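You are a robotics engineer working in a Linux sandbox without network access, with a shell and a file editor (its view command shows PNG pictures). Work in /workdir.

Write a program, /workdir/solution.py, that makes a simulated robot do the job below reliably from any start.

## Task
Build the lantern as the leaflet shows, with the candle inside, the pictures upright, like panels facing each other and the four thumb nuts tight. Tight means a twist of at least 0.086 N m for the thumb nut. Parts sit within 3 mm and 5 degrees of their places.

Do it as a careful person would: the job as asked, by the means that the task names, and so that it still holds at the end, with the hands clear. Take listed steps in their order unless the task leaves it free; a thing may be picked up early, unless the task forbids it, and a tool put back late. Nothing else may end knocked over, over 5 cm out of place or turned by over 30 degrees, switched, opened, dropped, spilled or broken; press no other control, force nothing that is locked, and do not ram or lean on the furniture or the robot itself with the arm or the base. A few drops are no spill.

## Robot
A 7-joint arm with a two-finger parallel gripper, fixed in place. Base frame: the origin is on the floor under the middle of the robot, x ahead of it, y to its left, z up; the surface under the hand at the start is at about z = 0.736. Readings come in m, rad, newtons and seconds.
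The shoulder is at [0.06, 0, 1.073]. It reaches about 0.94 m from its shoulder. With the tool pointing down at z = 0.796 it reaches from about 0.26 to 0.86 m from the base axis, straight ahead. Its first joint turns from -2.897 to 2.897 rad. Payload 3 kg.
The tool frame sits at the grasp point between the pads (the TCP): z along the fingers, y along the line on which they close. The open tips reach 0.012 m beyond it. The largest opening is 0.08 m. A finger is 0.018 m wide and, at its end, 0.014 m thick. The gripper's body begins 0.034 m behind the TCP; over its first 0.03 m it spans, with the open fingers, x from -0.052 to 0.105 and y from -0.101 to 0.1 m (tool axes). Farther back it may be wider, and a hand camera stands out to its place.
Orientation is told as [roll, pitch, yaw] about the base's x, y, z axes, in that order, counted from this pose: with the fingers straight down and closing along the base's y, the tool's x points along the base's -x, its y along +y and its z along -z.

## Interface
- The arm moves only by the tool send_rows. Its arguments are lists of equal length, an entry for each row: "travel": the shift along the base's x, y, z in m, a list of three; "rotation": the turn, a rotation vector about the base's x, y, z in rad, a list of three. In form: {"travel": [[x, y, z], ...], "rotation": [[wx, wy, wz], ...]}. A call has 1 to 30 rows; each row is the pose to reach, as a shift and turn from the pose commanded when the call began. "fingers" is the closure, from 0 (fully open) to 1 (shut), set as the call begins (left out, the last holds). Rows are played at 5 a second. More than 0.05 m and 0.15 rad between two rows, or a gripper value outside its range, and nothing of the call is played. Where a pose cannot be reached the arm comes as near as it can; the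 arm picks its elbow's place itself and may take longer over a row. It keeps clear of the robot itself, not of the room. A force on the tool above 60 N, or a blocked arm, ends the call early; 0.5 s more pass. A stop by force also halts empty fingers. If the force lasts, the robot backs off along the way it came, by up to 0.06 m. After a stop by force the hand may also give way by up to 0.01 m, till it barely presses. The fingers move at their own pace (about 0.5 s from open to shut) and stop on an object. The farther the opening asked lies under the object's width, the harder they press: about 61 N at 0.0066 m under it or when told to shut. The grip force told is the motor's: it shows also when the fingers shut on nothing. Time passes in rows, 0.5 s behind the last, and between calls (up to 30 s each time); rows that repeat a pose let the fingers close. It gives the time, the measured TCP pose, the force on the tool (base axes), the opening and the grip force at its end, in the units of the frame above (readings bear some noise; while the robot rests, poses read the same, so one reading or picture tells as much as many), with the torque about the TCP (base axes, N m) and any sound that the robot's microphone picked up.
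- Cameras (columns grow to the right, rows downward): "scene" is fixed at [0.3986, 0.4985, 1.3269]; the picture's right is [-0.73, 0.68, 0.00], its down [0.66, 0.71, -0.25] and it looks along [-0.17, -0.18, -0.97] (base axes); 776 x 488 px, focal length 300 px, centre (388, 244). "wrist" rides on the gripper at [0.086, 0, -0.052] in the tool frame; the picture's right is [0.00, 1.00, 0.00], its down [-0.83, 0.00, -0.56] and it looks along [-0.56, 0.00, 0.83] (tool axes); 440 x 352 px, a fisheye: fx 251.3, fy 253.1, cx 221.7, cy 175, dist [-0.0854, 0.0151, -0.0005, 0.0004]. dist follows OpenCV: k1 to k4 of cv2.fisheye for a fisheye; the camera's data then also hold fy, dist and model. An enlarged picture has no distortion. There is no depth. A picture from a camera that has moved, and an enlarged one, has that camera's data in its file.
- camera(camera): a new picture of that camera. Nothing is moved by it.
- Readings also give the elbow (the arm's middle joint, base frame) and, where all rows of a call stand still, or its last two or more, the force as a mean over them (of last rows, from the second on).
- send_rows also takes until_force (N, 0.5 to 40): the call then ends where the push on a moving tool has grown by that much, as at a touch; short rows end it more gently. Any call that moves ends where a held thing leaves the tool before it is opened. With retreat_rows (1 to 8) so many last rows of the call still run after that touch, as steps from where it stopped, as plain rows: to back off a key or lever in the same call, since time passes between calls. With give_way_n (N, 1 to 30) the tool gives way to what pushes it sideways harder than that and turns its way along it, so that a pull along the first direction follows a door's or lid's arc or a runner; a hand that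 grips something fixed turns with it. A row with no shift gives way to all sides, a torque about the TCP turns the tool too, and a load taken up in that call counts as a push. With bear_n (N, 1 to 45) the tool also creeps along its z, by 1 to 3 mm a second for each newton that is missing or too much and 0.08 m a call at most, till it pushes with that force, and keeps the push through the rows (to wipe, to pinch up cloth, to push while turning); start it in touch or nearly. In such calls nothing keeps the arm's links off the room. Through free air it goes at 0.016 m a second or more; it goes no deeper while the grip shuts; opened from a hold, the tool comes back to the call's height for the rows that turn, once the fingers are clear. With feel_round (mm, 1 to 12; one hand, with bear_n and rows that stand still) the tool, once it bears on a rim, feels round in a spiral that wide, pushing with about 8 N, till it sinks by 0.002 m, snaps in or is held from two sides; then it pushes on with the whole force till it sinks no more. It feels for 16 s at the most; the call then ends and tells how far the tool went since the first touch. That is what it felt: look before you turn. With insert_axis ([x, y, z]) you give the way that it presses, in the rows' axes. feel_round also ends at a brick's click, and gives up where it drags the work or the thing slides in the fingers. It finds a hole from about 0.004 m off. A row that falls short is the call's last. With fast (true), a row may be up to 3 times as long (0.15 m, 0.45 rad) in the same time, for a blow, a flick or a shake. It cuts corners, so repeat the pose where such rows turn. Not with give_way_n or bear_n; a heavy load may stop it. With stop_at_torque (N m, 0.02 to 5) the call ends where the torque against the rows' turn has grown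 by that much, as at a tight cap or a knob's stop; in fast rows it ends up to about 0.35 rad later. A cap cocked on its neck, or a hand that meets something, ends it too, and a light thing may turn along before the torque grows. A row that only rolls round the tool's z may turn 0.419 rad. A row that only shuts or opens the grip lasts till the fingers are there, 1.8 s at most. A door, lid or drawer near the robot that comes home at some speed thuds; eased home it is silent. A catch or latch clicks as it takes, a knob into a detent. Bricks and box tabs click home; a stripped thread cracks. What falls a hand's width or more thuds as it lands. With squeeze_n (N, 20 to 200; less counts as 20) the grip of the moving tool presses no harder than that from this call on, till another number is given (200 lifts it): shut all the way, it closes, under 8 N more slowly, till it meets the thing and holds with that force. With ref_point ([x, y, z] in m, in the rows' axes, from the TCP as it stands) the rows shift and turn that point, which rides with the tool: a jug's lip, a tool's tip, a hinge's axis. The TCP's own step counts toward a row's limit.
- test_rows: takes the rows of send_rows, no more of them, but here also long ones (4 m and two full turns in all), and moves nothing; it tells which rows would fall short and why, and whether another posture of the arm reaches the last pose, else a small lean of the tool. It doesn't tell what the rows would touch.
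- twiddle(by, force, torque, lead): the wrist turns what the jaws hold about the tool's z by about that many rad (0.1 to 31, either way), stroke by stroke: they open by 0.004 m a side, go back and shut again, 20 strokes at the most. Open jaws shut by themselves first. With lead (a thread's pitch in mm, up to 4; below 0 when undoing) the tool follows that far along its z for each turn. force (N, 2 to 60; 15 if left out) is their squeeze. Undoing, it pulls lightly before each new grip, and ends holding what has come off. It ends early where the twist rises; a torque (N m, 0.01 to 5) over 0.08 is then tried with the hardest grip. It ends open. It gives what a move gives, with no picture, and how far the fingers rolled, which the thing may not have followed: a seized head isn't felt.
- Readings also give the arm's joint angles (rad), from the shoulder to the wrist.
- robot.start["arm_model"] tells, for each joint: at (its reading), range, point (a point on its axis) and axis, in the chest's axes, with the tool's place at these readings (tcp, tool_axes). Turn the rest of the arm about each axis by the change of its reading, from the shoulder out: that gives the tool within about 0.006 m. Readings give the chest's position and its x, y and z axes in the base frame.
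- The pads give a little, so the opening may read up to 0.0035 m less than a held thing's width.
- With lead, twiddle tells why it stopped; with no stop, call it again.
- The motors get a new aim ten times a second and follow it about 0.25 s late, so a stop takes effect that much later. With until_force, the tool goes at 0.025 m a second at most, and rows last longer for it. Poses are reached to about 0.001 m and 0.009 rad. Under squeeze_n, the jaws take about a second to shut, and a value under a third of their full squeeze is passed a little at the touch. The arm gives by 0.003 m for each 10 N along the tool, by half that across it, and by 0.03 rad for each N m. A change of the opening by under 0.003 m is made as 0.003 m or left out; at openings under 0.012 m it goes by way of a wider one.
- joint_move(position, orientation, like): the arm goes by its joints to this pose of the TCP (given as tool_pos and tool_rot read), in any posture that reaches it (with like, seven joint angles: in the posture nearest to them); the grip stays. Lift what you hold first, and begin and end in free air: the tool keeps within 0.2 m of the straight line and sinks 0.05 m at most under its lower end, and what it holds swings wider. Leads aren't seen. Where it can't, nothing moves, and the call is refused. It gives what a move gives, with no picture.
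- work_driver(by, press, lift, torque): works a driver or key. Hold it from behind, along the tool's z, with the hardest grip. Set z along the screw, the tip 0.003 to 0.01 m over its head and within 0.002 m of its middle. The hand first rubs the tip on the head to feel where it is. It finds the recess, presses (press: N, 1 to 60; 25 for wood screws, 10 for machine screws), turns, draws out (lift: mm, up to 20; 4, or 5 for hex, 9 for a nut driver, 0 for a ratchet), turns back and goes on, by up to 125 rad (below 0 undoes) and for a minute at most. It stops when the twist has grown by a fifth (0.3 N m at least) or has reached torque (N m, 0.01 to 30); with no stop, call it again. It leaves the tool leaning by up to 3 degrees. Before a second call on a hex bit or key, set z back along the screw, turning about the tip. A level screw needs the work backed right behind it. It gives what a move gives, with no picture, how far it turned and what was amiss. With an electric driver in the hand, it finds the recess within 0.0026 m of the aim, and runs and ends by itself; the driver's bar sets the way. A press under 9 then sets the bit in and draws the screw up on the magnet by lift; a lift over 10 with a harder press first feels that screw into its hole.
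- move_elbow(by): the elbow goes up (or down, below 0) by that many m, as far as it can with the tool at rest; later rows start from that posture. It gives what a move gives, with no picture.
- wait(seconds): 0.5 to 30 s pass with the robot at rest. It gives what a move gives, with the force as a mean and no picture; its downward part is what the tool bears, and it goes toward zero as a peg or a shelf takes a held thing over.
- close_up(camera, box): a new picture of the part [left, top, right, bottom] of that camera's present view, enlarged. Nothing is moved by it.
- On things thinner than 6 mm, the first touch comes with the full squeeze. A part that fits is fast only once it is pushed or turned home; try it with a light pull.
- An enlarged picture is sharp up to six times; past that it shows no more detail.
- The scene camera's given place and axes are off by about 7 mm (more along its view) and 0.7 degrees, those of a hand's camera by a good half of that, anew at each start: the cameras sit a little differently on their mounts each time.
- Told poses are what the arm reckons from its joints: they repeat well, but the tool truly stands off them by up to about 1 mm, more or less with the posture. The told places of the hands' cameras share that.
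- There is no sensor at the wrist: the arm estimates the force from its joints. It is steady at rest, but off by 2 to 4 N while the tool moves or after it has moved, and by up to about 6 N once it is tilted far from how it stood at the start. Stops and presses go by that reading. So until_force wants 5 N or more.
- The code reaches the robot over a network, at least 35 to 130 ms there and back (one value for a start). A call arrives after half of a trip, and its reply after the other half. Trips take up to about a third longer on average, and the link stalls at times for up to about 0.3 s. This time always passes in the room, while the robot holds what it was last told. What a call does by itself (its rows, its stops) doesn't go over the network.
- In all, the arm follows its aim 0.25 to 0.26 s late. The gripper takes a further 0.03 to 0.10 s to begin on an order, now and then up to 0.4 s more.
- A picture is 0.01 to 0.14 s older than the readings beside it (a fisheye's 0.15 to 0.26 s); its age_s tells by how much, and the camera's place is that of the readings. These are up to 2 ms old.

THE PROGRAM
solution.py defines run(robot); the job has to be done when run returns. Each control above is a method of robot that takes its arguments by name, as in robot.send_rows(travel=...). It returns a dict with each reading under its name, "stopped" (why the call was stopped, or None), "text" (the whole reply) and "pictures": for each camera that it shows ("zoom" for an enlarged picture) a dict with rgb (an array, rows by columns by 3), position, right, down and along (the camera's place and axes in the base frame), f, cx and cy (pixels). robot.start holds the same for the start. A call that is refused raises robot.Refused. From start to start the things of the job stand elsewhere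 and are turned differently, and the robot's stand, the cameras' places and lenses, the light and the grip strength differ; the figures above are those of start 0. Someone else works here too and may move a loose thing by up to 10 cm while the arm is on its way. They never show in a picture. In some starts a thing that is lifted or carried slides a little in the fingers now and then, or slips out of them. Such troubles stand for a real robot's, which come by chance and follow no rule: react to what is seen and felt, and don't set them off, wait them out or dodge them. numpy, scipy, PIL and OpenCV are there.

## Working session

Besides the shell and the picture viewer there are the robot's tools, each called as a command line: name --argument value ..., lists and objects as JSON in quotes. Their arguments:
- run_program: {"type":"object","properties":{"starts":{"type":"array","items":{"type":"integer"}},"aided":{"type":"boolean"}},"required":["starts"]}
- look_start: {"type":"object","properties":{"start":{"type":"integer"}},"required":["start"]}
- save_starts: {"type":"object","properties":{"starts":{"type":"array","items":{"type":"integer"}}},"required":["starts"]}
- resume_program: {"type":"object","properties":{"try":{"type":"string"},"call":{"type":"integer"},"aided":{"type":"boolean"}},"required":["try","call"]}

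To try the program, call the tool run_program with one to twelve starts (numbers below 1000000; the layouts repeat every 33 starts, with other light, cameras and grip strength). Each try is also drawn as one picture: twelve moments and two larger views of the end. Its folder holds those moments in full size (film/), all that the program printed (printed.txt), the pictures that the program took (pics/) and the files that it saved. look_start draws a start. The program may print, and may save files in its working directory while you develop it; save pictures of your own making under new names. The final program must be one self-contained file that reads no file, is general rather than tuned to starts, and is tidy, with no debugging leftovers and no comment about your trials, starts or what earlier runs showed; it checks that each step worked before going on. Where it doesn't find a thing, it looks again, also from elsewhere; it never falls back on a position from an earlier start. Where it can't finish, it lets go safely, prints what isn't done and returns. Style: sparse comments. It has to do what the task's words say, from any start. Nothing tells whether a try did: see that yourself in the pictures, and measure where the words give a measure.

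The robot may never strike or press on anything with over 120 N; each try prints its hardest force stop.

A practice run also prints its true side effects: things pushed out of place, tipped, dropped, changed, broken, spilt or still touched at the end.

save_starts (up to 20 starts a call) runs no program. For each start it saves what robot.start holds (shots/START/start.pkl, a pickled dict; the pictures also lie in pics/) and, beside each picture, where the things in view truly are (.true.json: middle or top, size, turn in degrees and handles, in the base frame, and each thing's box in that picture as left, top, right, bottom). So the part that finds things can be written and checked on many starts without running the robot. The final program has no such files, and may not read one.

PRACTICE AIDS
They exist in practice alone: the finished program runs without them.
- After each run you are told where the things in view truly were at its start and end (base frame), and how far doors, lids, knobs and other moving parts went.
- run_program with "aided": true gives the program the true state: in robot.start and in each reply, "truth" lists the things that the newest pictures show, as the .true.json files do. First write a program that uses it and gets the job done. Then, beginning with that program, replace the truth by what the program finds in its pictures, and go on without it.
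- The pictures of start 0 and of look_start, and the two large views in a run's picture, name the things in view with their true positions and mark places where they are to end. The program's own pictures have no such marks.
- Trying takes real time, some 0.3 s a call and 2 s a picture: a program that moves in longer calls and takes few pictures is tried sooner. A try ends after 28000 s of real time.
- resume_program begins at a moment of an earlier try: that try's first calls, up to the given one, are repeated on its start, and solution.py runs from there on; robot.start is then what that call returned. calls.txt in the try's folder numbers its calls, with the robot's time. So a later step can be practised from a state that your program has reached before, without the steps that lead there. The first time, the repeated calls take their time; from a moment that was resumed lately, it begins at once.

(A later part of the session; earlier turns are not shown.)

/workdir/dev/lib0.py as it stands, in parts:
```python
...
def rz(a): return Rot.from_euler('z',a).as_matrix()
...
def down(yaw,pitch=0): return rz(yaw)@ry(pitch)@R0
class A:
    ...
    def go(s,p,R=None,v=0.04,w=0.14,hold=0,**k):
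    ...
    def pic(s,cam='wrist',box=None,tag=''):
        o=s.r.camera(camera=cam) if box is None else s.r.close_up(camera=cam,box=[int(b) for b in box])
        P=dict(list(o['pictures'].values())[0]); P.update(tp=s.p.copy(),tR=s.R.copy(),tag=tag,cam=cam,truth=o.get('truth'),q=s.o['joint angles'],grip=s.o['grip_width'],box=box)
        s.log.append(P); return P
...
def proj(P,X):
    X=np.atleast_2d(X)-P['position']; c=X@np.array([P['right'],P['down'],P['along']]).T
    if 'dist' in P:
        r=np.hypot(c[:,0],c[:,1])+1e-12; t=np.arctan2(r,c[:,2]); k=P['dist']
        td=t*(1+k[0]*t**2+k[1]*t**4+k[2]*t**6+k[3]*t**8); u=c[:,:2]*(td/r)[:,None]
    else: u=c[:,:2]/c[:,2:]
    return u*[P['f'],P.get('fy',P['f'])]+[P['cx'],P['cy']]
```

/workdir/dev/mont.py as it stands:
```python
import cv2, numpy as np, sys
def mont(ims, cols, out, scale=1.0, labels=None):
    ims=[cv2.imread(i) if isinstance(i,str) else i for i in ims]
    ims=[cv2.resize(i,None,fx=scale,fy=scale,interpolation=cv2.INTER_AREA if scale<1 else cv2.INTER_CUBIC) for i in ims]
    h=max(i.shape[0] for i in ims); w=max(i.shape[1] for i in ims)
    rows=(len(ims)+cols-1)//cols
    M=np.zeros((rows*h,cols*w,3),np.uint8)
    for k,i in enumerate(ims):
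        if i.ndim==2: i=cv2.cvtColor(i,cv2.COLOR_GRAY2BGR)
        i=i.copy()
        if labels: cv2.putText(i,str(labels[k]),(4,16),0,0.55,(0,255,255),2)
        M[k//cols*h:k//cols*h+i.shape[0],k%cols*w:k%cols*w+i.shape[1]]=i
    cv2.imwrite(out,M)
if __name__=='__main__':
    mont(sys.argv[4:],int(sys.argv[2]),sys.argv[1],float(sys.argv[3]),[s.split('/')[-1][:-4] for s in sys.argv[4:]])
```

```bash
cd /workdir/runs/007_start1; cat printed.txt;  python3 /workdir/dev/mont.py /workdir/v/a.png 2 1 pics/*zoom.png $(ls pics/*scene.png | tail -1)
```

```text
target
7.4 [ 0.2 -0.2  0.4] [-1.8  1.3 -2.4] [1.2, -0.8, -0.8] [0.06, 0.16, 0.1] [0.281, -0.033, -0.738, 1.637, -0.024, 1.529, 0.654]
8.6 [ 0.2 -0.2  0.4] [-2.7  0.9  1.6] [1.0, -1.0, -0.7] [0.08, 0.15, 0.13] [0.281, -0.033, -0.738, 1.637, -0.024, 1.529, 0.651]
9.7 [ 0.2 -0.2  0.4] [-2.7  0.9  1.6] [1.0, -0.9, -0.7] [0.08, 0.16, 0.11] [0.281, -0.033, -0.738, 1.637, -0.024, 1.529, 0.651]
10.8 [ 0.2 -0.2  0.4] [-2.7  0.9  1.6] [1.0, -0.9, -0.7] [0.06, 0.16, 0.11] [0.281, -0.033, -0.738, 1.637, -0.024, 1.529, 0.651]
11.9 [ 0.2 -0.2  0.4] [-2.7  0.9  1.6] [1.0, -0.9, -0.7] [0.06, 0.16, 0.11] [0.281, -0.033, -0.738, 1.637, -0.024, 1.529, 0.651]
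13.1 [ 0.2 -0.2  0.4] [-2.7  0.9  1.6] [1.0, -0.9, -0.7] [0.08, 0.15, 0.11] [0.281, -0.033, -0.738, 1.637, -0.024, 1.529, 0.651]
14.2 [ 0.2 -0.2  0.4] [-2.7  0.9  1.6] [1.0, -1.0, -0.6] [0.07, 0.15, 0.11] [0.281, -0.033, -0.738, 1.637, -0.024, 1.529, 0.651]
15.3 [ 0.2 -0.2  0.4] [-2.7  0.9  1.6] [1.0, -0.9, -0.7] [0.07, 0.16, 0.12] [0.281, -0.033, -0.738, 1.637, -0.024, 1.529, 0.651]
target
19.6 [0.1 0.  0.2] [ 2.2 -0.   0.8] [0.9, 1.2, -0.6] [-0.13, 0.13, 0.03] [0.271, -0.031, -0.728, 1.635, -0.019, 1.531, -0.922]
20.7 [0.1 0.  0.2] [ 2.7 -0.9 -4.2] [0.9, 1.2, -0.5] [-0.13, 0.12, 0.03] [0.271, -0.031, -0.728, 1.635, -0.019, 1.531, -0.916]
21.9 [0.1 0.  0.2] [ 2.7 -0.9 -4.2] [0.8, 1.2, -0.6] [-0.12, 0.13, 0.03] [0.271, -0.031, -0.728, 1.635, -0.019, 1.531, -0.916]
23.0 [0.1 0.  0.2] [ 2.7 -0.9 -4.2] [0.9, 1.2, -0.6] [-0.12, 0.14, 0.03] [0.271, -0.031, -0.728, 1.635, -0.019, 1.531, -0.916]
24.1 [0.1 0.  0.2] [ 2.7 -0.9 -4.2] [0.9, 1.2, -0.6] [-0.12, 0.13, 0.02] [0.271, -0.031, -0.728, 1.635, -0.019, 1.531, -0.916]
25.2 [0.1 0.  0.3] [ 2.7 -0.9 -4.2] [0.9, 1.3, -0.5] [-0.13, 0.13, 0.04] [0.271, -0.031, -0.728, 1.635, -0.019, 1.531, -0.916]
26.3 [0.1 0.  0.3] [ 2.7 -0.9 -4.2] [1.0, 1.3, -0.6] [-0.13, 0.13, 0.03] [0.271, -0.031, -0.728, 1.635, -0.019, 1.531, -0.916]
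27.4 [0.1 0.  0.2] [ 2.7 -0.9 -4.2] [1.0, 1.3, -0.5] [-0.12, 0.13, 0.04] [0.271, -0.031, -0.728, 1.635, -0.019, 1.531, -0.916]
target
31.7 [0.1 0.3 0.2] [0.9 2.7 3. ] [-0.4, 1.1, -0.7] [-0.09, 0.04, 0.14] [0.26, -0.03, -0.717, 1.634, -0.019, 1.532, -2.494]
32.8 [0.2 0.3 0.2] [ 0.9  2.7 -1. ] [-0.4, 1.1, -0.7] [-0.07, 0.03, 0.14] [0.26, -0.03, -0.717, 1.634, -0.019, 1.532, -2.491]
34.0 [0.2 0.3 0.2] [ 0.9  2.7 -1. ] [-0.4, 1.1, -0.7] [-0.07, 0.03, 0.14] [0.26, -0.03, -0.717, 1.634, -0.019, 1.532, -2.491]
35.1 [0.2 0.3 0.2] [ 0.9  2.7 -1. ] [-0.4, 1.1, -0.7] [-0.07, 0.03, 0.15] [0.26, -0.03, -0.717, 1.634, -0.019, 1.532, -2.491]
36.2 [0.2 0.3 0.2] [ 0.9  2.7 -1. ] [-0.4, 1.1, -0.7] [-0.09, 0.03, 0.14] [0.26, -0.03, -0.717, 1.634, -0.019, 1.532, -2.491]
37.3 [0.2 0.3 0.2] [ 0.9  2.7 -1. ] [-0.4, 1.2, -0.7] [-0.09, 0.03, 0.14] [0.26, -0.03, -0.717, 1.634, -0.019, 1.532, -2.491]
38.4 [0.2 0.3 0.2] [ 0.9  2.7 -1. ] [-0.4, 1.2, -0.7] [-0.08, 0.03, 0.13] [0.26, -0.03, -0.717, 1.634, -0.019, 1.532, -2.491]
39.5 [0.2 0.3 0.2] [ 0.9  2.7 -1. ] [-0.3, 1.2, -0.8] [-0.08, 0.02, 0.14] [0.26, -0.03, -0.717, 1.634, -0.019, 1.532, -2.491]
target
42.6 [-0.2  0.3  0.2] [0.  0.  0.8] [1.7, 0.7, -0.2] [-0.15, 0.17, -0.06] [0.257, -0.033, -0.712, 1.637, -0.023, 1.531, -3.32]
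43.8 [-0.1  0.3  0.2] [ 0.   0.  -3.2] [1.7, 0.7, -0.2] [-0.14, 0.18, -0.06] [0.257, -0.031, -0.712, 1.637, -0.023, 1.531, -3.316]
44.9 [-0.1  0.3  0.3] [ 0.   0.  -3.2] [1.7, 0.7, -0.2] [-0.15, 0.17, -0.08] [0.257, -0.031, -0.712, 1.637, -0.023, 1.531, -3.316]
46.0 [-0.1  0.3  0.3] [ 0.   0.  -3.2] [1.6, 0.7, -0.2] [-0.16, 0.17, -0.08] [0.257, -0.031, -0.712, 1.637, -0.023, 1.531, -3.316]
47.1 [-0.1  0.3  0.2] [ 0.   0.  -3.2] [1.7, 0.7, -0.2] [-0.15, 0.17, -0.07] [0.257, -0.031, -0.712, 1.637, -0.023, 1.531, -3.316]
48.2 [-0.1  0.3  0.2] [ 0.   0.  -3.2] [1.6, 0.7, -0.2] [-0.14, 0.16, -0.07] [0.257, -0.031, -0.712, 1.637, -0.023, 1.531, -3.316]
49.4 [-0.1  0.3  0.3] [ 0.   0.  -3.2] [1.7, 0.7, -0.2] [-0.15, 0.17, -0.08] [0.257, -0.031, -0.712, 1.637, -0.023, 1.531, -3.316]
50.5 [-0.1  0.3  0.3] [ 0.   0.  -3.2] [1.7, 0.7, -0.2] [-0.15, 0.17, -0.07] [0.257, -0.031, -0.712, 1.637, -0.023, 1.531, -3.316]
[0.3 0.  0. ] [-0.1  0.3  0.3] [ 0.   0.  -3.2] [1.7, 0.7, -0.2]
[0.6 0.  0. ] [ 0.3 -0.6  0.3] [ 0.   0.  -3.2] [0.7, 0.1, -0.9]
[0.9 0.  0. ] [ 1.1 -0.1  0.5] [ 0.   0.  -3.2] [0.4, 0.6, -0.9]
[0.9 0.5 0. ] [0.8 0.3 0.3] [ 0.   0.  -3.2] [2.1, 0.5, -2.0]
[0.9 1.  0. ] [0.5 1.1 0.2] [ 0.   0.  -3.2] [1.5, -0.2, -1.7]
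[0.9 0.5 0. ] [0.9 0.3 0.2] [ 0.   0.  -3.2] [1.5, 0.0, -1.3]
[-0.1  0.5  0. ] [-0.3  0.7  0.3] [ 0.   0.  -3.2] [0.7, -0.6, -0.6]
```

View /workdir/v/a.png

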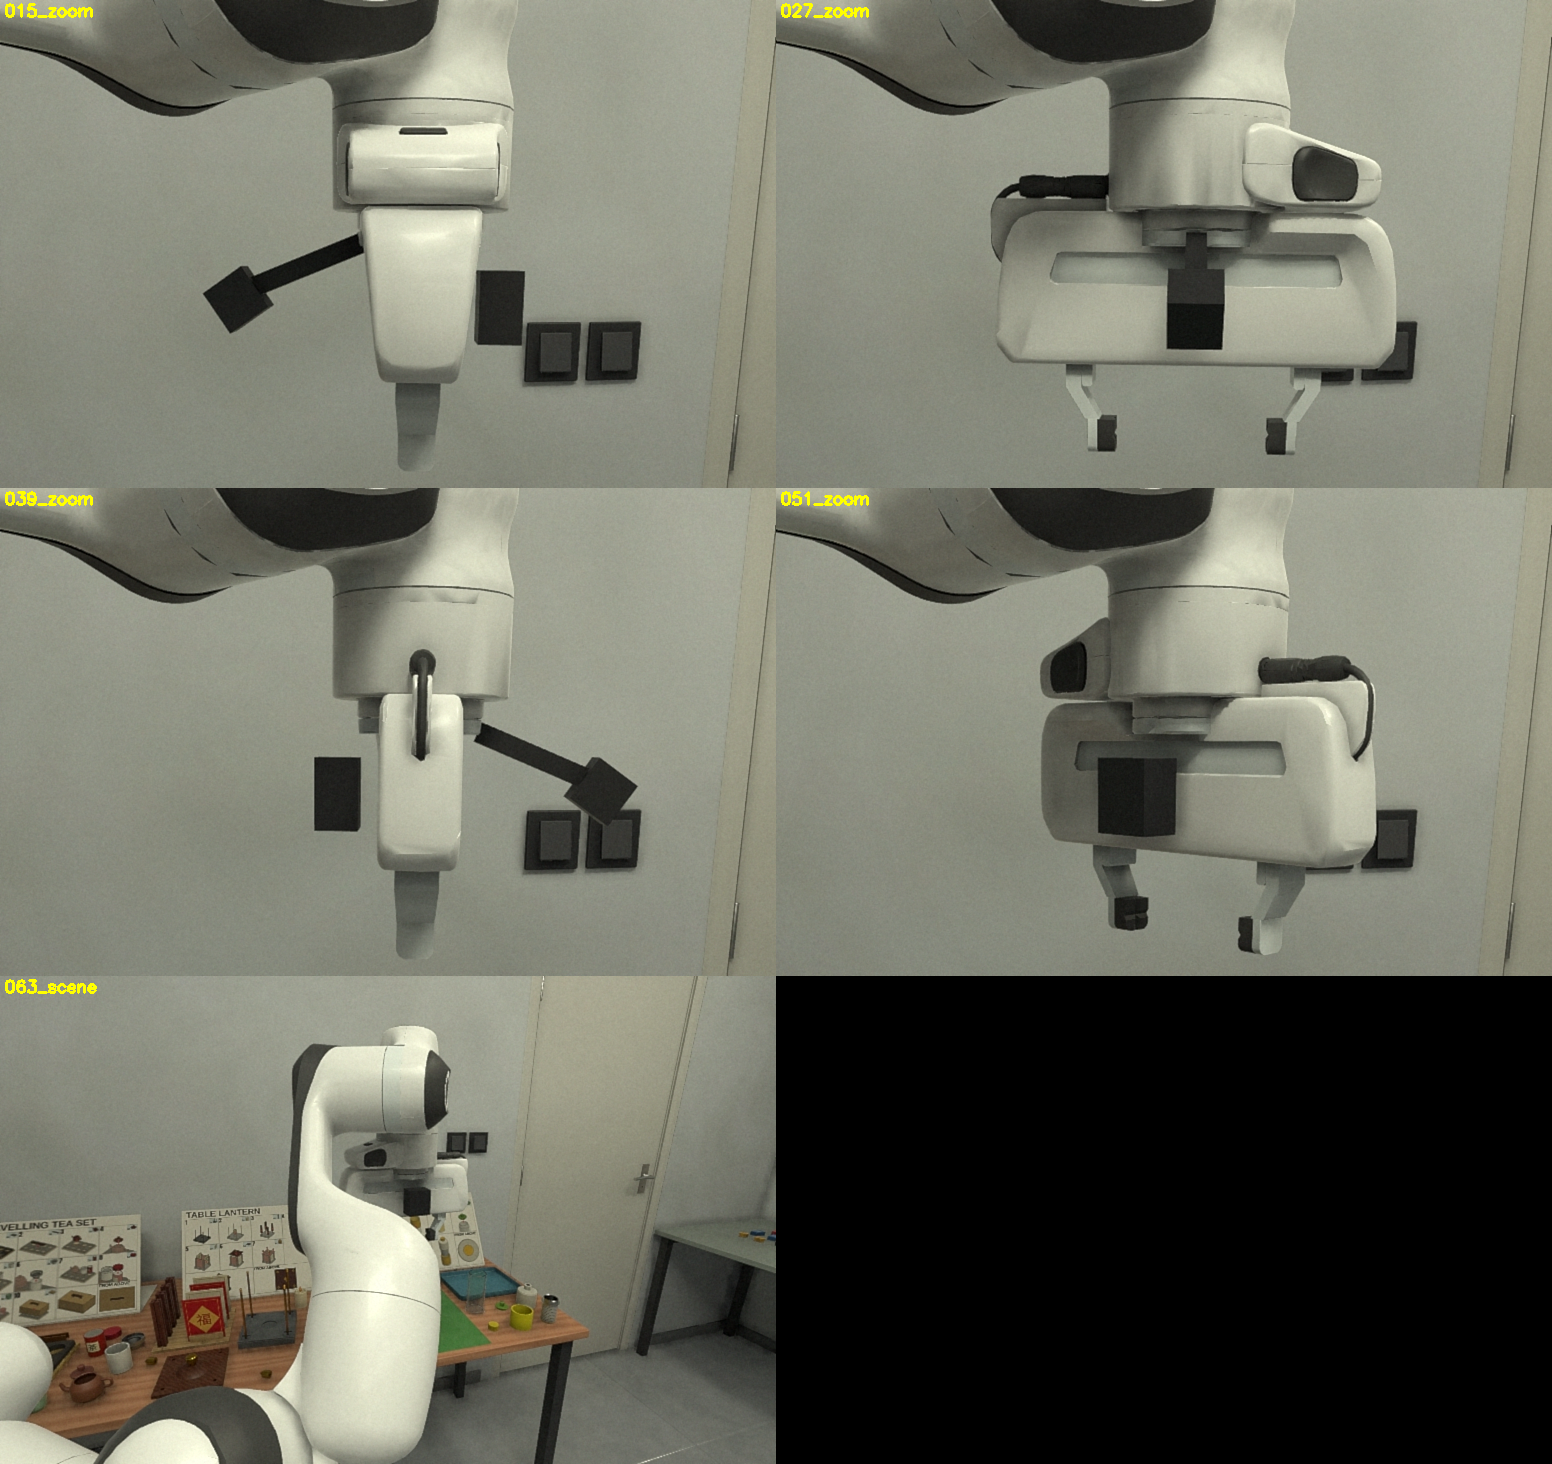

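View /workdir/runs/006_start4/film.png

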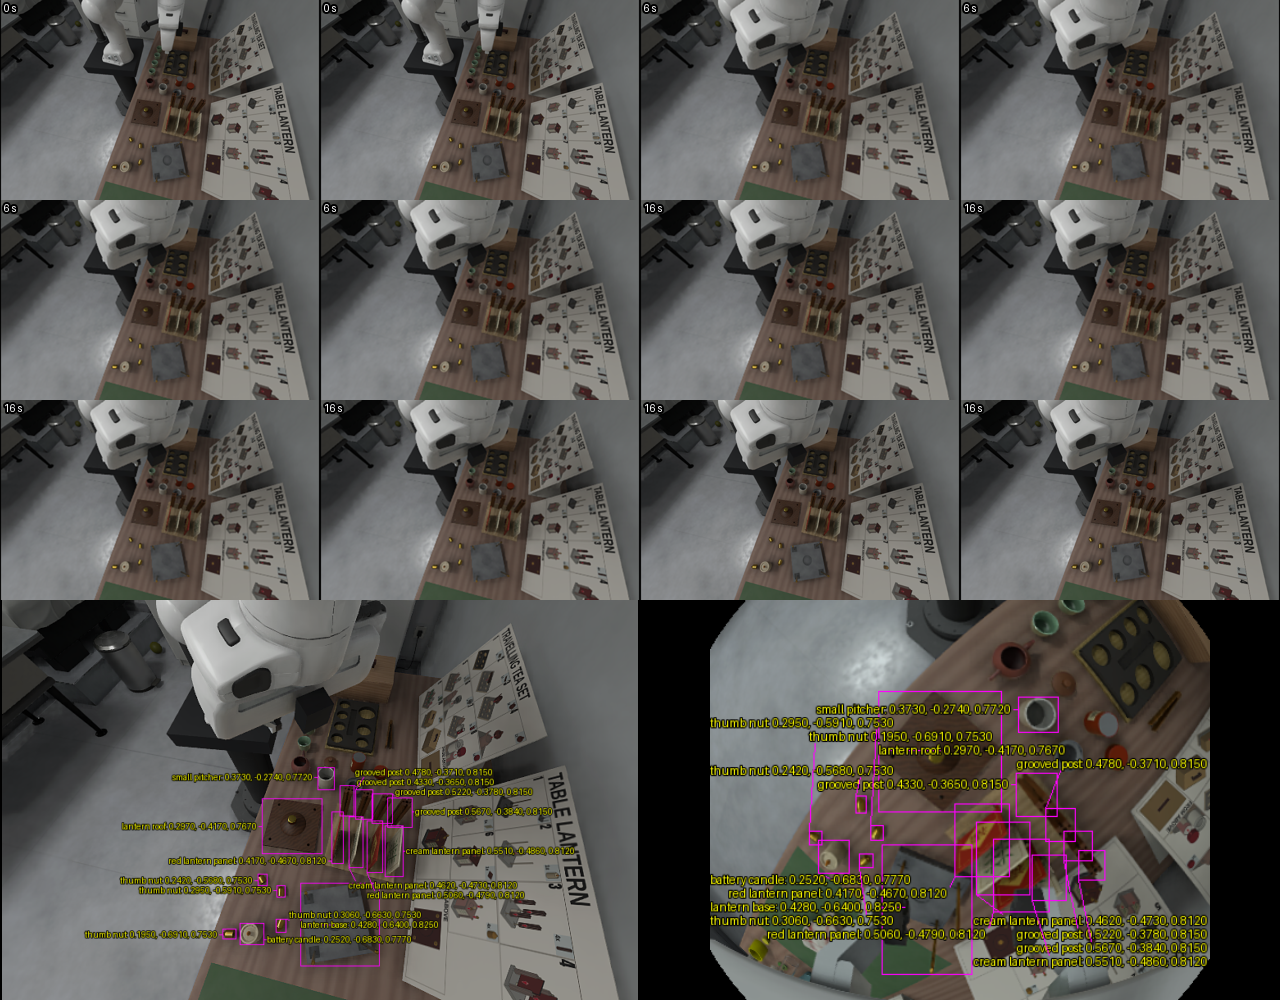

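```bash
cd /workdir; cat >> dev/lib0.py <<'E'
CP=np.array([0.0862,0,-0.0525]); _t=0.5969
CR=np.array([[0,1,0],[-np.cos(_t),0,-np.sin(_t)],[-np.sin(_t),0,np.cos(_t)]]).T
def lookpose(X,yaw,pitch,dist,off=0.0):
    R=down(yaw,pitch); d=R@CR@np.array([0,-np.sin(off),np.cos(off)])
    return np.array(X)-d*dist-R@CP,R
def fish(u):
    r=np.hypot(*u)+1e-12; t=np.arctan(r); td=t*(1-0.0854*t**2+0.0151*t**4-0.0005*t**6+0.0004*t**8)
    return np.array(u)*td/r*[251.3,253.1]+[221.7,175]
def zoom(a,X,half,tag=''):
    c=CR.T@(a.R.T@(np.array(X)-a.p)-CP); u=c[:2]/c[2]; h=half/c[2]
    k=np.array([fish(u+h*np.array(s)) for s in((-1,-1),(1,-1),(1,1),(-1,1))])
    b=[max(k[0,0],k[3,0],0),max(k[0,1],k[1,1],0),min(k[1,0],k[2,0],440),min(k[2,1],k[3,1],352)]
    return a.pic(box=np.round(b),tag=tag)
E
cat dev/lib0.py > solution.py; cat >> solution.py <<'E'
def run(robot):
    a=A(robot); S=robot.start['pictures']['scene']
    a.go([0.45,0.1,1.0]); a.go([0.55,-0.1,1.15],down(np.pi/2,0))
    a.go([0.6,0.0,1.2],down(np.pi/2+0.4,-1.1),hold=5); a.pic(); a.pic(box=[40,30,400,260])
    a.go([0.55,0.0,1.2],down(np.pi/2+0.9,-1.1),hold=5); a.pic(); a.pic(box=[40,30,400,260])
E
```

```text
(no output)
```

run_program --starts '[0]' --aided true

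```text
start 0: the program ran to its end; ended at 12 s after 8 calls; force stops 0; side effects: none; picture: runs/008_start0/film.png
truly, at the start (base frame, m): lantern base middle [0.467, 0.509, 0.817], turned -11.0 degrees; battery candle middle [0.613, 0.524, 0.769], turned 157.0 degrees; lantern roof middle [0.266, 0.473, 0.758], turned -8.0 degrees; grooved post middle [0.207, 0.604, 0.806], turned -8.0 degrees; red lantern panel middle [0.309, 0.589, 0.804], turned -8.0 degrees; grooved post middle [0.213, 0.649, 0.806], turned -8.0 degrees; cream lantern panel middle [0.315, 0.633, 0.804], turned -8.0 degrees; grooved post middle [0.219, 0.693, 0.806], turned -8.0 degrees; red lantern panel middle [0.321, 0.678, 0.804], turned -8.0 degrees; grooved post middle [0.225, 0.738, 0.806], turned -8.0 degrees; cream lantern panel middle [0.327, 0.722, 0.804], turned -8.0 degrees; thumb nut middle [0.444, 0.35, 0.745], turned 43.0 degrees; thumb nut middle [0.443, 0.689, 0.745], turned -63.0 degrees; thumb nut middle [0.535, 0.291, 0.745], turned -29.0 degrees; thumb nut middle [0.46, 0.629, 0.745], turned -61.0 degrees; small pitcher middle [0.126, 0.507, 0.763], turned -7.0 degrees
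truly, at the end (base frame, m): lantern base middle [0.467, 0.509, 0.817], turned -11.0 degrees; battery candle middle [0.613, 0.524, 0.769], turned 157.0 degrees; lantern roof middle [0.266, 0.473, 0.758], turned -8.0 degrees; grooved post middle [0.207, 0.604, 0.806], turned -8.0 degrees; red lantern panel middle [0.309, 0.589, 0.804], turned -8.0 degrees; grooved post middle [0.213, 0.649, 0.806], turned -8.0 degrees; cream lantern panel middle [0.315, 0.633, 0.804], turned -8.0 degrees; grooved post middle [0.219, 0.693, 0.806], turned -8.0 degrees; red lantern panel middle [0.321, 0.678, 0.804], turned -8.0 degrees; grooved post middle [0.225, 0.738, 0.806], turned -8.0 degrees; cream lantern panel middle [0.327, 0.722, 0.804], turned -8.0 degrees; thumb nut middle [0.444, 0.35, 0.745], turned 43.0 degrees; thumb nut middle [0.443, 0.689, 0.745], turned -63.0 degrees; thumb nut middle [0.535, 0.291, 0.745], turned -29.0 degrees; thumb nut middle [0.46, 0.629, 0.745], turned -61.0 degrees
```

```bash
cd /workdir/runs/008_start0;  python3 /workdir/dev/mont.py /workdir/v/a.png 4 1 pics/*zoom.png $(ls pics/*wrist.png | tail -2)
```

```text
(no output)
```

View /workdir/v/a.png

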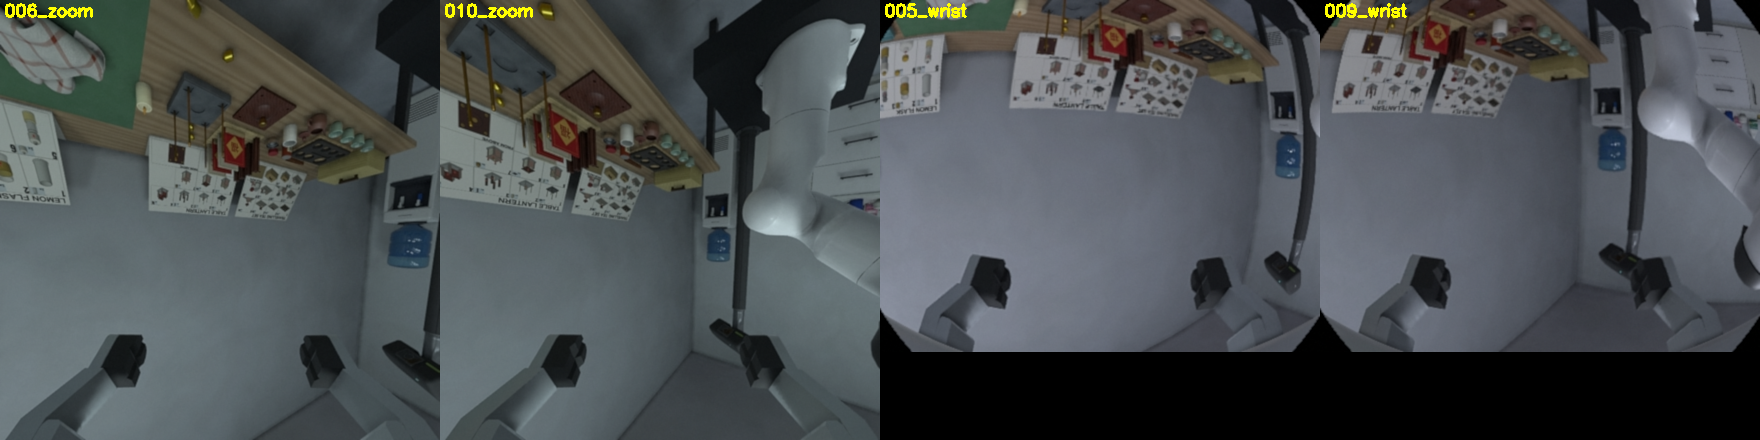

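```bash
cd /workdir; cat > dev/lay.py <<'E'
import json,numpy as np,cv2,pickle,sys
sys.path.insert(0,'/workdir/dev')
from lib0 import *; from mont import mont
ims=[]
for i in range(33):
    t=json.load(open(f'/workdir/shots/{i}/pics/000_scene.true.json'))['things']
    S=pickle.load(open(f'/workdir/shots/{i}/start.pkl','rb'))['pictures']['scene']
    f=lambda n:[x for x in t if n in x['name']]
    z=f('base')[0]['foot_top_z'][0]; o=np.array(f('red')[0]['centre'][:2]); a=np.radians(f('red')[0]['yaw']); R=rz(a)[:2,:2]
    s=0.0026; W,H=310,290
    g=np.stack(np.meshgrid(np.arange(W)*s-0.3,0.3-np.arange(H)*s),-1).reshape(-1,2)@R.T+o
    uv=proj(S,np.c_[g,np.full(len(g),z)]).reshape(H,W,2).astype(np.float32)
    im=cv2.remap(S['rgb'][...,::-1].copy(),uv[...,0],uv[...,1],1); im=cv2.convertScaleAbs(im,alpha=1.4)
    px=lambda p:tuple(int(v) for v in (((np.array(p[:2])-o)@R+[0.3,-0.3])*[1,-1]/s))
    for x in t:
        c=np.array(x['centre'][:2]); Q=rz(np.radians(x['yaw']))[:2,:2]; h=np.array(x['size'][:2])/2
        cv2.polylines(im,[np.array([px(c+Q@(h*k)) for k in((1,1),(-1,1),(-1,-1),(1,-1))])],True,(0,255,255) if 'nut' in x['name'] else (255,0,255),1)
    for r in (0.4,0.7,0.79): cv2.circle(im,px([0.06,0]),int(r/s),(255,255,0),1)
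    ims.append(im)
mont(ims,6,'/workdir/v/a.png',1,list(range(33)))
E
python3 dev/lay.py
```

```text
(no output)
```

View /workdir/v/a.png

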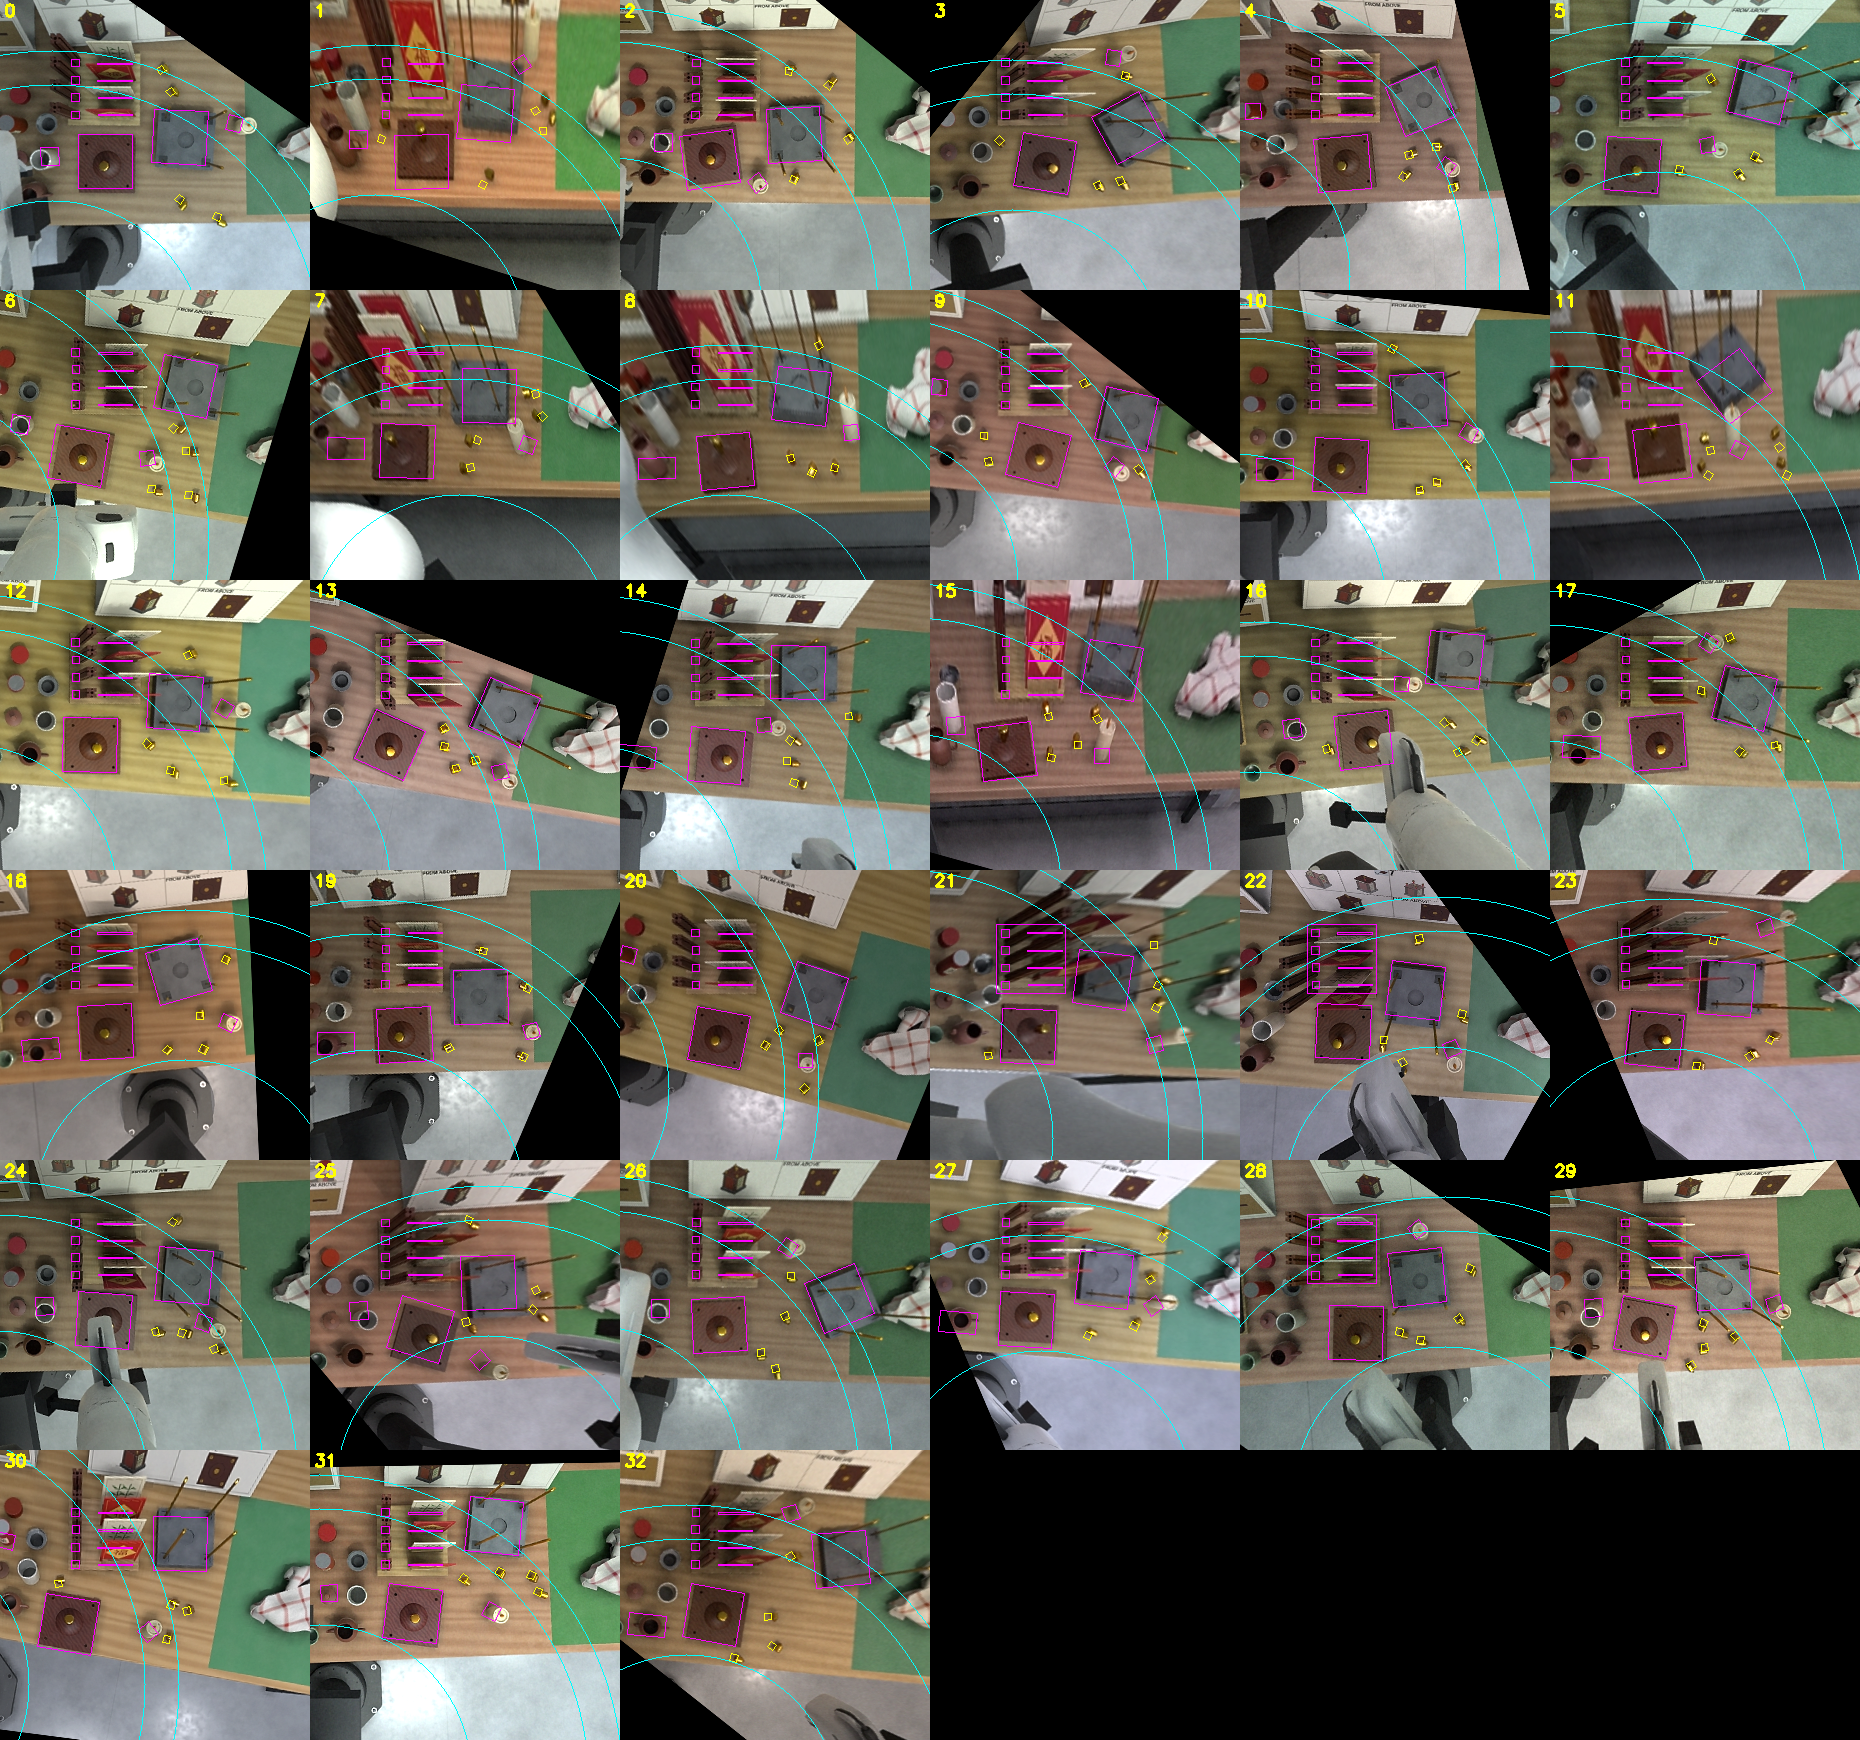

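```bash
cd /workdir; mkdir -p src
cat > src/10_geom.py <<'E'
import itertools

import cv2
import numpy as np
from scipy import ndimage
from scipy.optimize import least_squares
from scipy.spatial.transform import Rotation

UP = np.array([0.0, 0.0, 1.0])
QUARTER = np.pi / 2


class Trouble(Exception):
    """A step did not work out."""


# ---------------------------------------------------------------- geometry

def unit(v):
    v = np.asarray(v, float)
    return v / (np.linalg.norm(v, axis=-1, keepdims=True) + 1e-12)


def norm(v):
    return np.linalg.norm(v, axis=-1)


def wrap(angle, period=2 * np.pi):
    return (angle + period / 2) % period - period / 2


def turn(vector):
    return cv2.Rodrigues(np.asarray(vector, float))[0]


def turn_of(matrix):
    return Rotation.from_matrix(matrix).as_rotvec()


def heading(angle):
    return np.array([np.cos(angle), np.sin(angle), 0.0])


def bearing(v):
    return np.arctan2(v[1], v[0])


def swing(a, b):
    """The shortest turn that takes direction a to direction b, as a rotation vector."""
    axis = np.cross(a, b)
    return unit(axis) * np.arctan2(norm(axis), np.dot(a, b))


def grid(*axes):
    return np.stack(np.meshgrid(*axes, indexing="ij"), -1).reshape(-1, len(axes)).astype(float)


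class Pose:
    def __init__(self, p=(0, 0, 0), R=None):
        self.p = np.array(p, float)
        self.R = np.eye(3) if R is None else np.array(R, float)

    def __matmul__(self, other):
        return Pose(self.out(other.p), self.R @ other.R)

    def out(self, points):
        return np.asarray(points, float) @ self.R.T + self.p

    def into(self, points):
        return (np.asarray(points, float) - self.p) @ self.R

    def inv(self):
        return Pose(-self.p @ self.R, self.R.T)

    def shifted(self, d):
        return Pose(self.p + d, self.R)

    def raised(self, dz):
        return self.shifted(UP * dz)

    def at_height(self, z):
        return self.raised(z - self.p[2])

    def turned(self, vector, about=None):
        about = self.p if about is None else about
        R = turn(vector)
        return Pose(about + R @ (self.p - about), R @ self.R)

    @property
    def axis(self):
        return self.R[:, 2]

    @property
    def yaw(self):
        return bearing(self.R[:, 0])

    @property
    def tilt(self):
        return np.arccos(np.clip(self.R[2, 2], -1, 1))


def upright(p, yaw=0.0):
    return Pose(p, turn(UP * yaw))


E
cat > src/20_arm.py <<'E'
# ---------------------------------------------------------------- arm and hand camera

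SHOULDER = np.array([0.06, 0.0, 1.073])
TOOL_DOWN = np.diag([-1.0, 1.0, -1.0])
UPPER_ARM, FOREARM = 0.3266, 0.3928
ROLL_MIDDLE, ROLL_HALF = 0.785, 2.86
MOUNT = Pose([0.0862, 0, -0.0525], turn([0, -0.5969, 0]) @ turn(UP * QUARTER))


def tool_pose(p, yaw, lean=(0, 0, 0)):
    """The hand camera looks along yaw; lean is a rotation vector that tips the tool."""
    return Pose(p, turn(lean) @ turn(UP * yaw) @ TOOL_DOWN)


def yaw_and_lean(tool):
    """Inverse of tool_pose, with the yaw on the branch that the last joint can reach."""
    lean = swing(-UP, tool.axis)
    yaw = bearing(-(turn(-lean) @ tool.R)[:, 0])
    middle = bearing(tool.p - SHOULDER) + ROLL_MIDDLE
    return middle + wrap(yaw - middle), lean


def posture(tool):
    """Wrist, elbow, the last joint's angle from mid range and the wrist's bend, elbow up."""
    flange = tool.out([0, 0, -0.207])
    forearm = unit(flange - SHOULDER) - 0.3 * UP
    for _ in range(4):
        side = unit(forearm - (forearm @ tool.axis) * tool.axis)
        wrist = flange - 0.088 * side
        span = wrist - SHOULDER
        ahead, length = heading(bearing(span)), min(norm(span), UPPER_ARM + FOREARM - 1e-4)
        dip = np.arccos((FOREARM ** 2 + length ** 2 - UPPER_ARM ** 2) / (2 * FOREARM * length))
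        slope = np.arctan2(span[2], span @ ahead) - dip
        forearm = np.cos(slope + 0.212) * ahead + np.sin(slope + 0.212) * UP
        forearm = np.cos(slope - 0.212) * ahead + np.sin(slope - 0.212) * UP
    elbow = wrist - FOREARM * (np.cos(slope) * ahead + np.sin(slope) * UP)
    roll = wrap(np.arctan2(-side @ tool.R[:, 1], -side @ tool.R[:, 0]) - ROLL_MIDDLE)
    return wrist, elbow, roll, np.arccos(forearm @ tool.axis)


def reachable(tool, stretch=0.705):
    wrist, _, roll, bend = posture(tool)
    return 0.24 < norm(wrist - SHOULDER) < stretch and abs(roll) < ROLL_HALF - 0.12 and bend > 0.3


class View:
    """A pinhole picture with the pose of its camera."""

    def __init__(self, picture, correction=Pose()):
        self.rgb = np.ascontiguousarray(picture["rgb"], np.uint8)
        self.f = picture["f"]
        self.centre = np.array([picture["cx"], picture["cy"]]) - 0.5
        axes = np.array([picture["right"], picture["down"], picture["along"]]).T
        self.told = Pose(picture["position"], Rotation.from_matrix(axes).as_matrix())
        self.eye = self.told @ correction
        self.tool = self.told @ MOUNT.inv()
        self.opening = 0.08

    def project(self, points):
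        c = self.eye.into(points)
        return c[..., :2] / np.maximum(c[..., 2:], 1e-3) * self.f + self.centre

    def rays(self, pixels):
        flat = (np.asarray(pixels, float) - self.centre) / self.f
        return unit(np.concatenate([flat, np.ones_like(flat[..., :1])], -1)) @ self.eye.R.T

    def on_level(self, pixels, z):
        rays = self.rays(pixels)
        return self.eye.p + rays * (z - self.eye.p[2]) / np.minimum(rays[..., 2:], -1e-3)

    def covers(self, pixels, margin=1):
        return np.all((pixels >= margin) & (pixels <= np.array(self.rgb.shape[1::-1]) - 1 - margin), -1)


class Arm:
    def __init__(self, robot):
        self.robot = robot
        self.lens = robot.start["pictures"]["wrist"]
        self.correction = Pose()
        self.note(robot.start)
        self.aim = self.tool

    def note(self, reply):
        self.reply = reply
        self.tool = Pose(reply["tool_pos"], Rotation.from_euler("xyz", reply["tool_rot"]).as_matrix() @ TOOL_DOWN)
        self.opening = reply["grip_width"]
        self.force = np.array(reply.get("mean force", reply["contact_force"]))

    def rows(self, poses):
        return dict(travel=[(q.p - self.aim.p).tolist() for q in poses],
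                    rotation=[turn_of(q.R @ self.aim.R.T).tolist() for q in poses])

    def play(self, poses, **options):
        for i in range(0, len(poses), 30):
            batch = poses[i:i + 30]
            self.note(self.robot.send_rows(**self.rows(batch), **options))
            if self.reply["stopped"]:
                self.aim = self.tool
                return self.reply["stopped"]
            self.aim = batch[-1]
        return None

    def path(self, goals, step):
        poses, here = [], self.aim
        for goal in goals:
            (yaw0, lean0), (yaw1, lean1) = yaw_and_lean(here), yaw_and_lean(goal)
            angle = np.hypot(yaw1 - yaw0, norm(lean1 - lean0))
            count = int(max(norm(goal.p - here.p) / step, angle / 0.11)) + 1
            poses += [tool_pose(here.p + t * (goal.p - here.p), yaw0 + t * (yaw1 - yaw0), lean0 + t * (lean1 - lean0))
                      for t in np.arange(1, count + 1) / count]
            here = goal
        return poses

    def move(self, *goals, step=0.04, rest=0, **options):
        poses = self.path(goals, step)
        return self.play(poses + poses[-1:] * rest, **options)

    def lens_pixel(self, flat):
        radius = norm(flat) + 1e-9
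        angle = np.arctan(radius)
        bent = angle * (1 + sum(k * angle ** (2 * i + 2) for i, k in enumerate(self.lens["dist"])))
        return flat * bent / radius * [self.lens["f"], self.lens["fy"]] + [self.lens["cx"], self.lens["cy"]]

    def shoot(self, box):
        reply = self.robot.close_up(camera="wrist", box=[int(b) for b in box])
        view = View(reply["pictures"]["zoom"], self.correction)
        view.opening = self.opening
        self.tool = view.tool
        return view

    def look(self, points, margin=0.01):
        """An enlarged picture of the hand camera that shows these points."""
        c = (self.tool @ MOUNT @ self.correction).into(np.atleast_2d(points))
        depth = np.maximum(c[:, 2:], 0.03)
        low, high = ((c[:, :2] - margin) / depth).min(0), ((c[:, :2] + margin) / depth).max(0)
        middle, half = (low + high) / 2, np.maximum((high - low) / 2, 0.14)
        k = np.array([self.lens_pixel(middle + half * s) for s in grid([-1, 1], [-1, 1])])
        left, top = np.clip([k[:2, 0].max(), k[::2, 1].max()], 0, [400, 312])
        right, bottom = np.clip([k[2:, 0].min(), k[1::2, 1].min()], [left + 30, top + 30], [440, 352])
        return self.shoot(np.round([left, top, right, bottom]))


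E
sed -i '/slope + 0.212/d' src/20_arm.py
cat > dev/hooks.py <<'E'

import pickle as _pk, time as _tm
LOG=[]
_shoot=Arm.shoot
def _sh(self,box):
    v=_shoot(self,box)
    LOG.append(dict(rgb=v.rgb,f=v.f,cx=v.centre[0]+.5,cy=v.centre[1]+.5,position=v.told.p,right=v.told.R[:,0],down=v.told.R[:,1],along=v.told.R[:,2],opening=v.opening,tag=TAG[0],q=self.reply['joint angles'],box=list(box)))
    return v
Arm.shoot=_sh
TAG=['']
def save(**k): _pk.dump(dict(views=LOG,**k),open('log.pkl','wb'))
def tru(T,n): return [x for x in T if n in x['name']]
E
cat > dev/e1.py <<'E'
def cam_pose(c,yaw,pitch):
    t=tool_pose([0,0,0],yaw,heading(yaw+QUARTER)*pitch)
    t=t.shifted(c-t.out(MOUNT.p))
    while norm(posture(t)[0]-SHOULDER)>0.69: t=t.shifted(-0.01*heading(bearing(t.p-SHOULDER)))
    return t
def run(robot):
    a=Arm(robot); T=robot.start['truth']
    red=tru(T,'red')[0]; z=tru(T,'base')[0]['foot_top_z'][0]
    K=upright(red['centre'][:2]+[z],np.radians(red['yaw']))
    def go(t):
        s=a.move(t,rest=5)
        w,e,r,b=posture(a.tool); print(s,a.reply['joint angles'],'pred q7 %.2f bend %.2f'%(-r-ROLL_MIDDLE,b),(e-a.reply['elbow']).round(3))
    az=bearing(a.tool.p-SHOULDER)
    a.move(a.aim.at_height(1.12))
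    TAG[0]='wide'
    go(tool_pose(SHOULDER+0.45*heading(az)+UP*0.13,az,heading(az+QUARTER)*0.1)); a.shoot([30,60,410,240])
    TAG[0]='survey'
    mid=K.out([0.08,-0.03,0])
    for xy in ((-0.12,-0.2),(-0.1,0.1),(0.12,0.16),(0.3,0.08),(0.27,-0.2),(0.08,-0.12)):
        c=K.out([*xy,0.43]); m=bearing(c-SHOULDER)+ROLL_MIDDLE
        yaw=m+np.clip(wrap(bearing(mid-c)-m),-2.5,2.5)
        go(cam_pose(c,yaw,0.1))
        for b in ([45,25,235,215],[208,25,398,215],[125,140,319,325]): a.shoot(b)
    TAG[0]='finger'
    for w in (1,0.75,0):
        a.move(a.aim,rest=4,fingers=w); a.look(a.tool.out([0.009,0 if w else 0.045,0]),0.022)
    def near(tag,X,pts,yaws,h,d):
        TAG[0]=tag
        for y in yaws:
            yaw=bearing(X-SHOULDER)+y
            t=cam_pose(X-d*heading(yaw)+UP*h,yaw,0); a.move(a.aim.at_height(z+.3),t.at_height(z+.3)); go(t)
            for p,m in pts: a.look(p,m)
    if MEASURE:
        b=tru(T,'base')[0]; B=upright(b['centre'][:2]+[z],np.radians(b['yaw']))
        c=min(grid([-.052,.052],[-.052,.052],[0]),key=lambda c:norm(B.out(c)-SHOULDER))
        near('base',B.p,[(B.out([0,0,.02]),.1),(B.out(c+[0,0,.02]),.02),(B.out(c+[0,0,.15]),.02),(B.out([0,0,.02]),.02)],(-1,0,1),0.3,0.14)
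        r=np.array(tru(T,'roof')[0]['centre'][:2]+[z])
        near('roof',r,[(r,.1),(r+UP*.025,.04)],(-1.5,0),0.25,0.17)
        p=np.array(tru(T,'post')[0]['centre'][:2]+[z])
        near('rack',p,[(p+UP*.133,.02),(p+UP*.01,.03),(K.out([0,0,.07]),.08),(K.out([-.04,0,.01]),.03),(K.out([-.04,0.07,.07]),.14)],(-.8,0.4),0.28,0.1)
        r=np.array(tru(T,'candle')[0]['centre']); near('candle',r,[(r,.04)],(0,),0.22,0.25)
        r=np.array(tru(T,'nut')[1]['centre']); near('nut',r,[(r,.02)],(0,),0.25,0.02)
    save(truth=T,start={k:v for k,v in robot.start.items()})
MEASURE=True
E
cat src/10_geom.py src/20_arm.py dev/hooks.py dev/e1.py > solution.py
```

```text
(no output)
```

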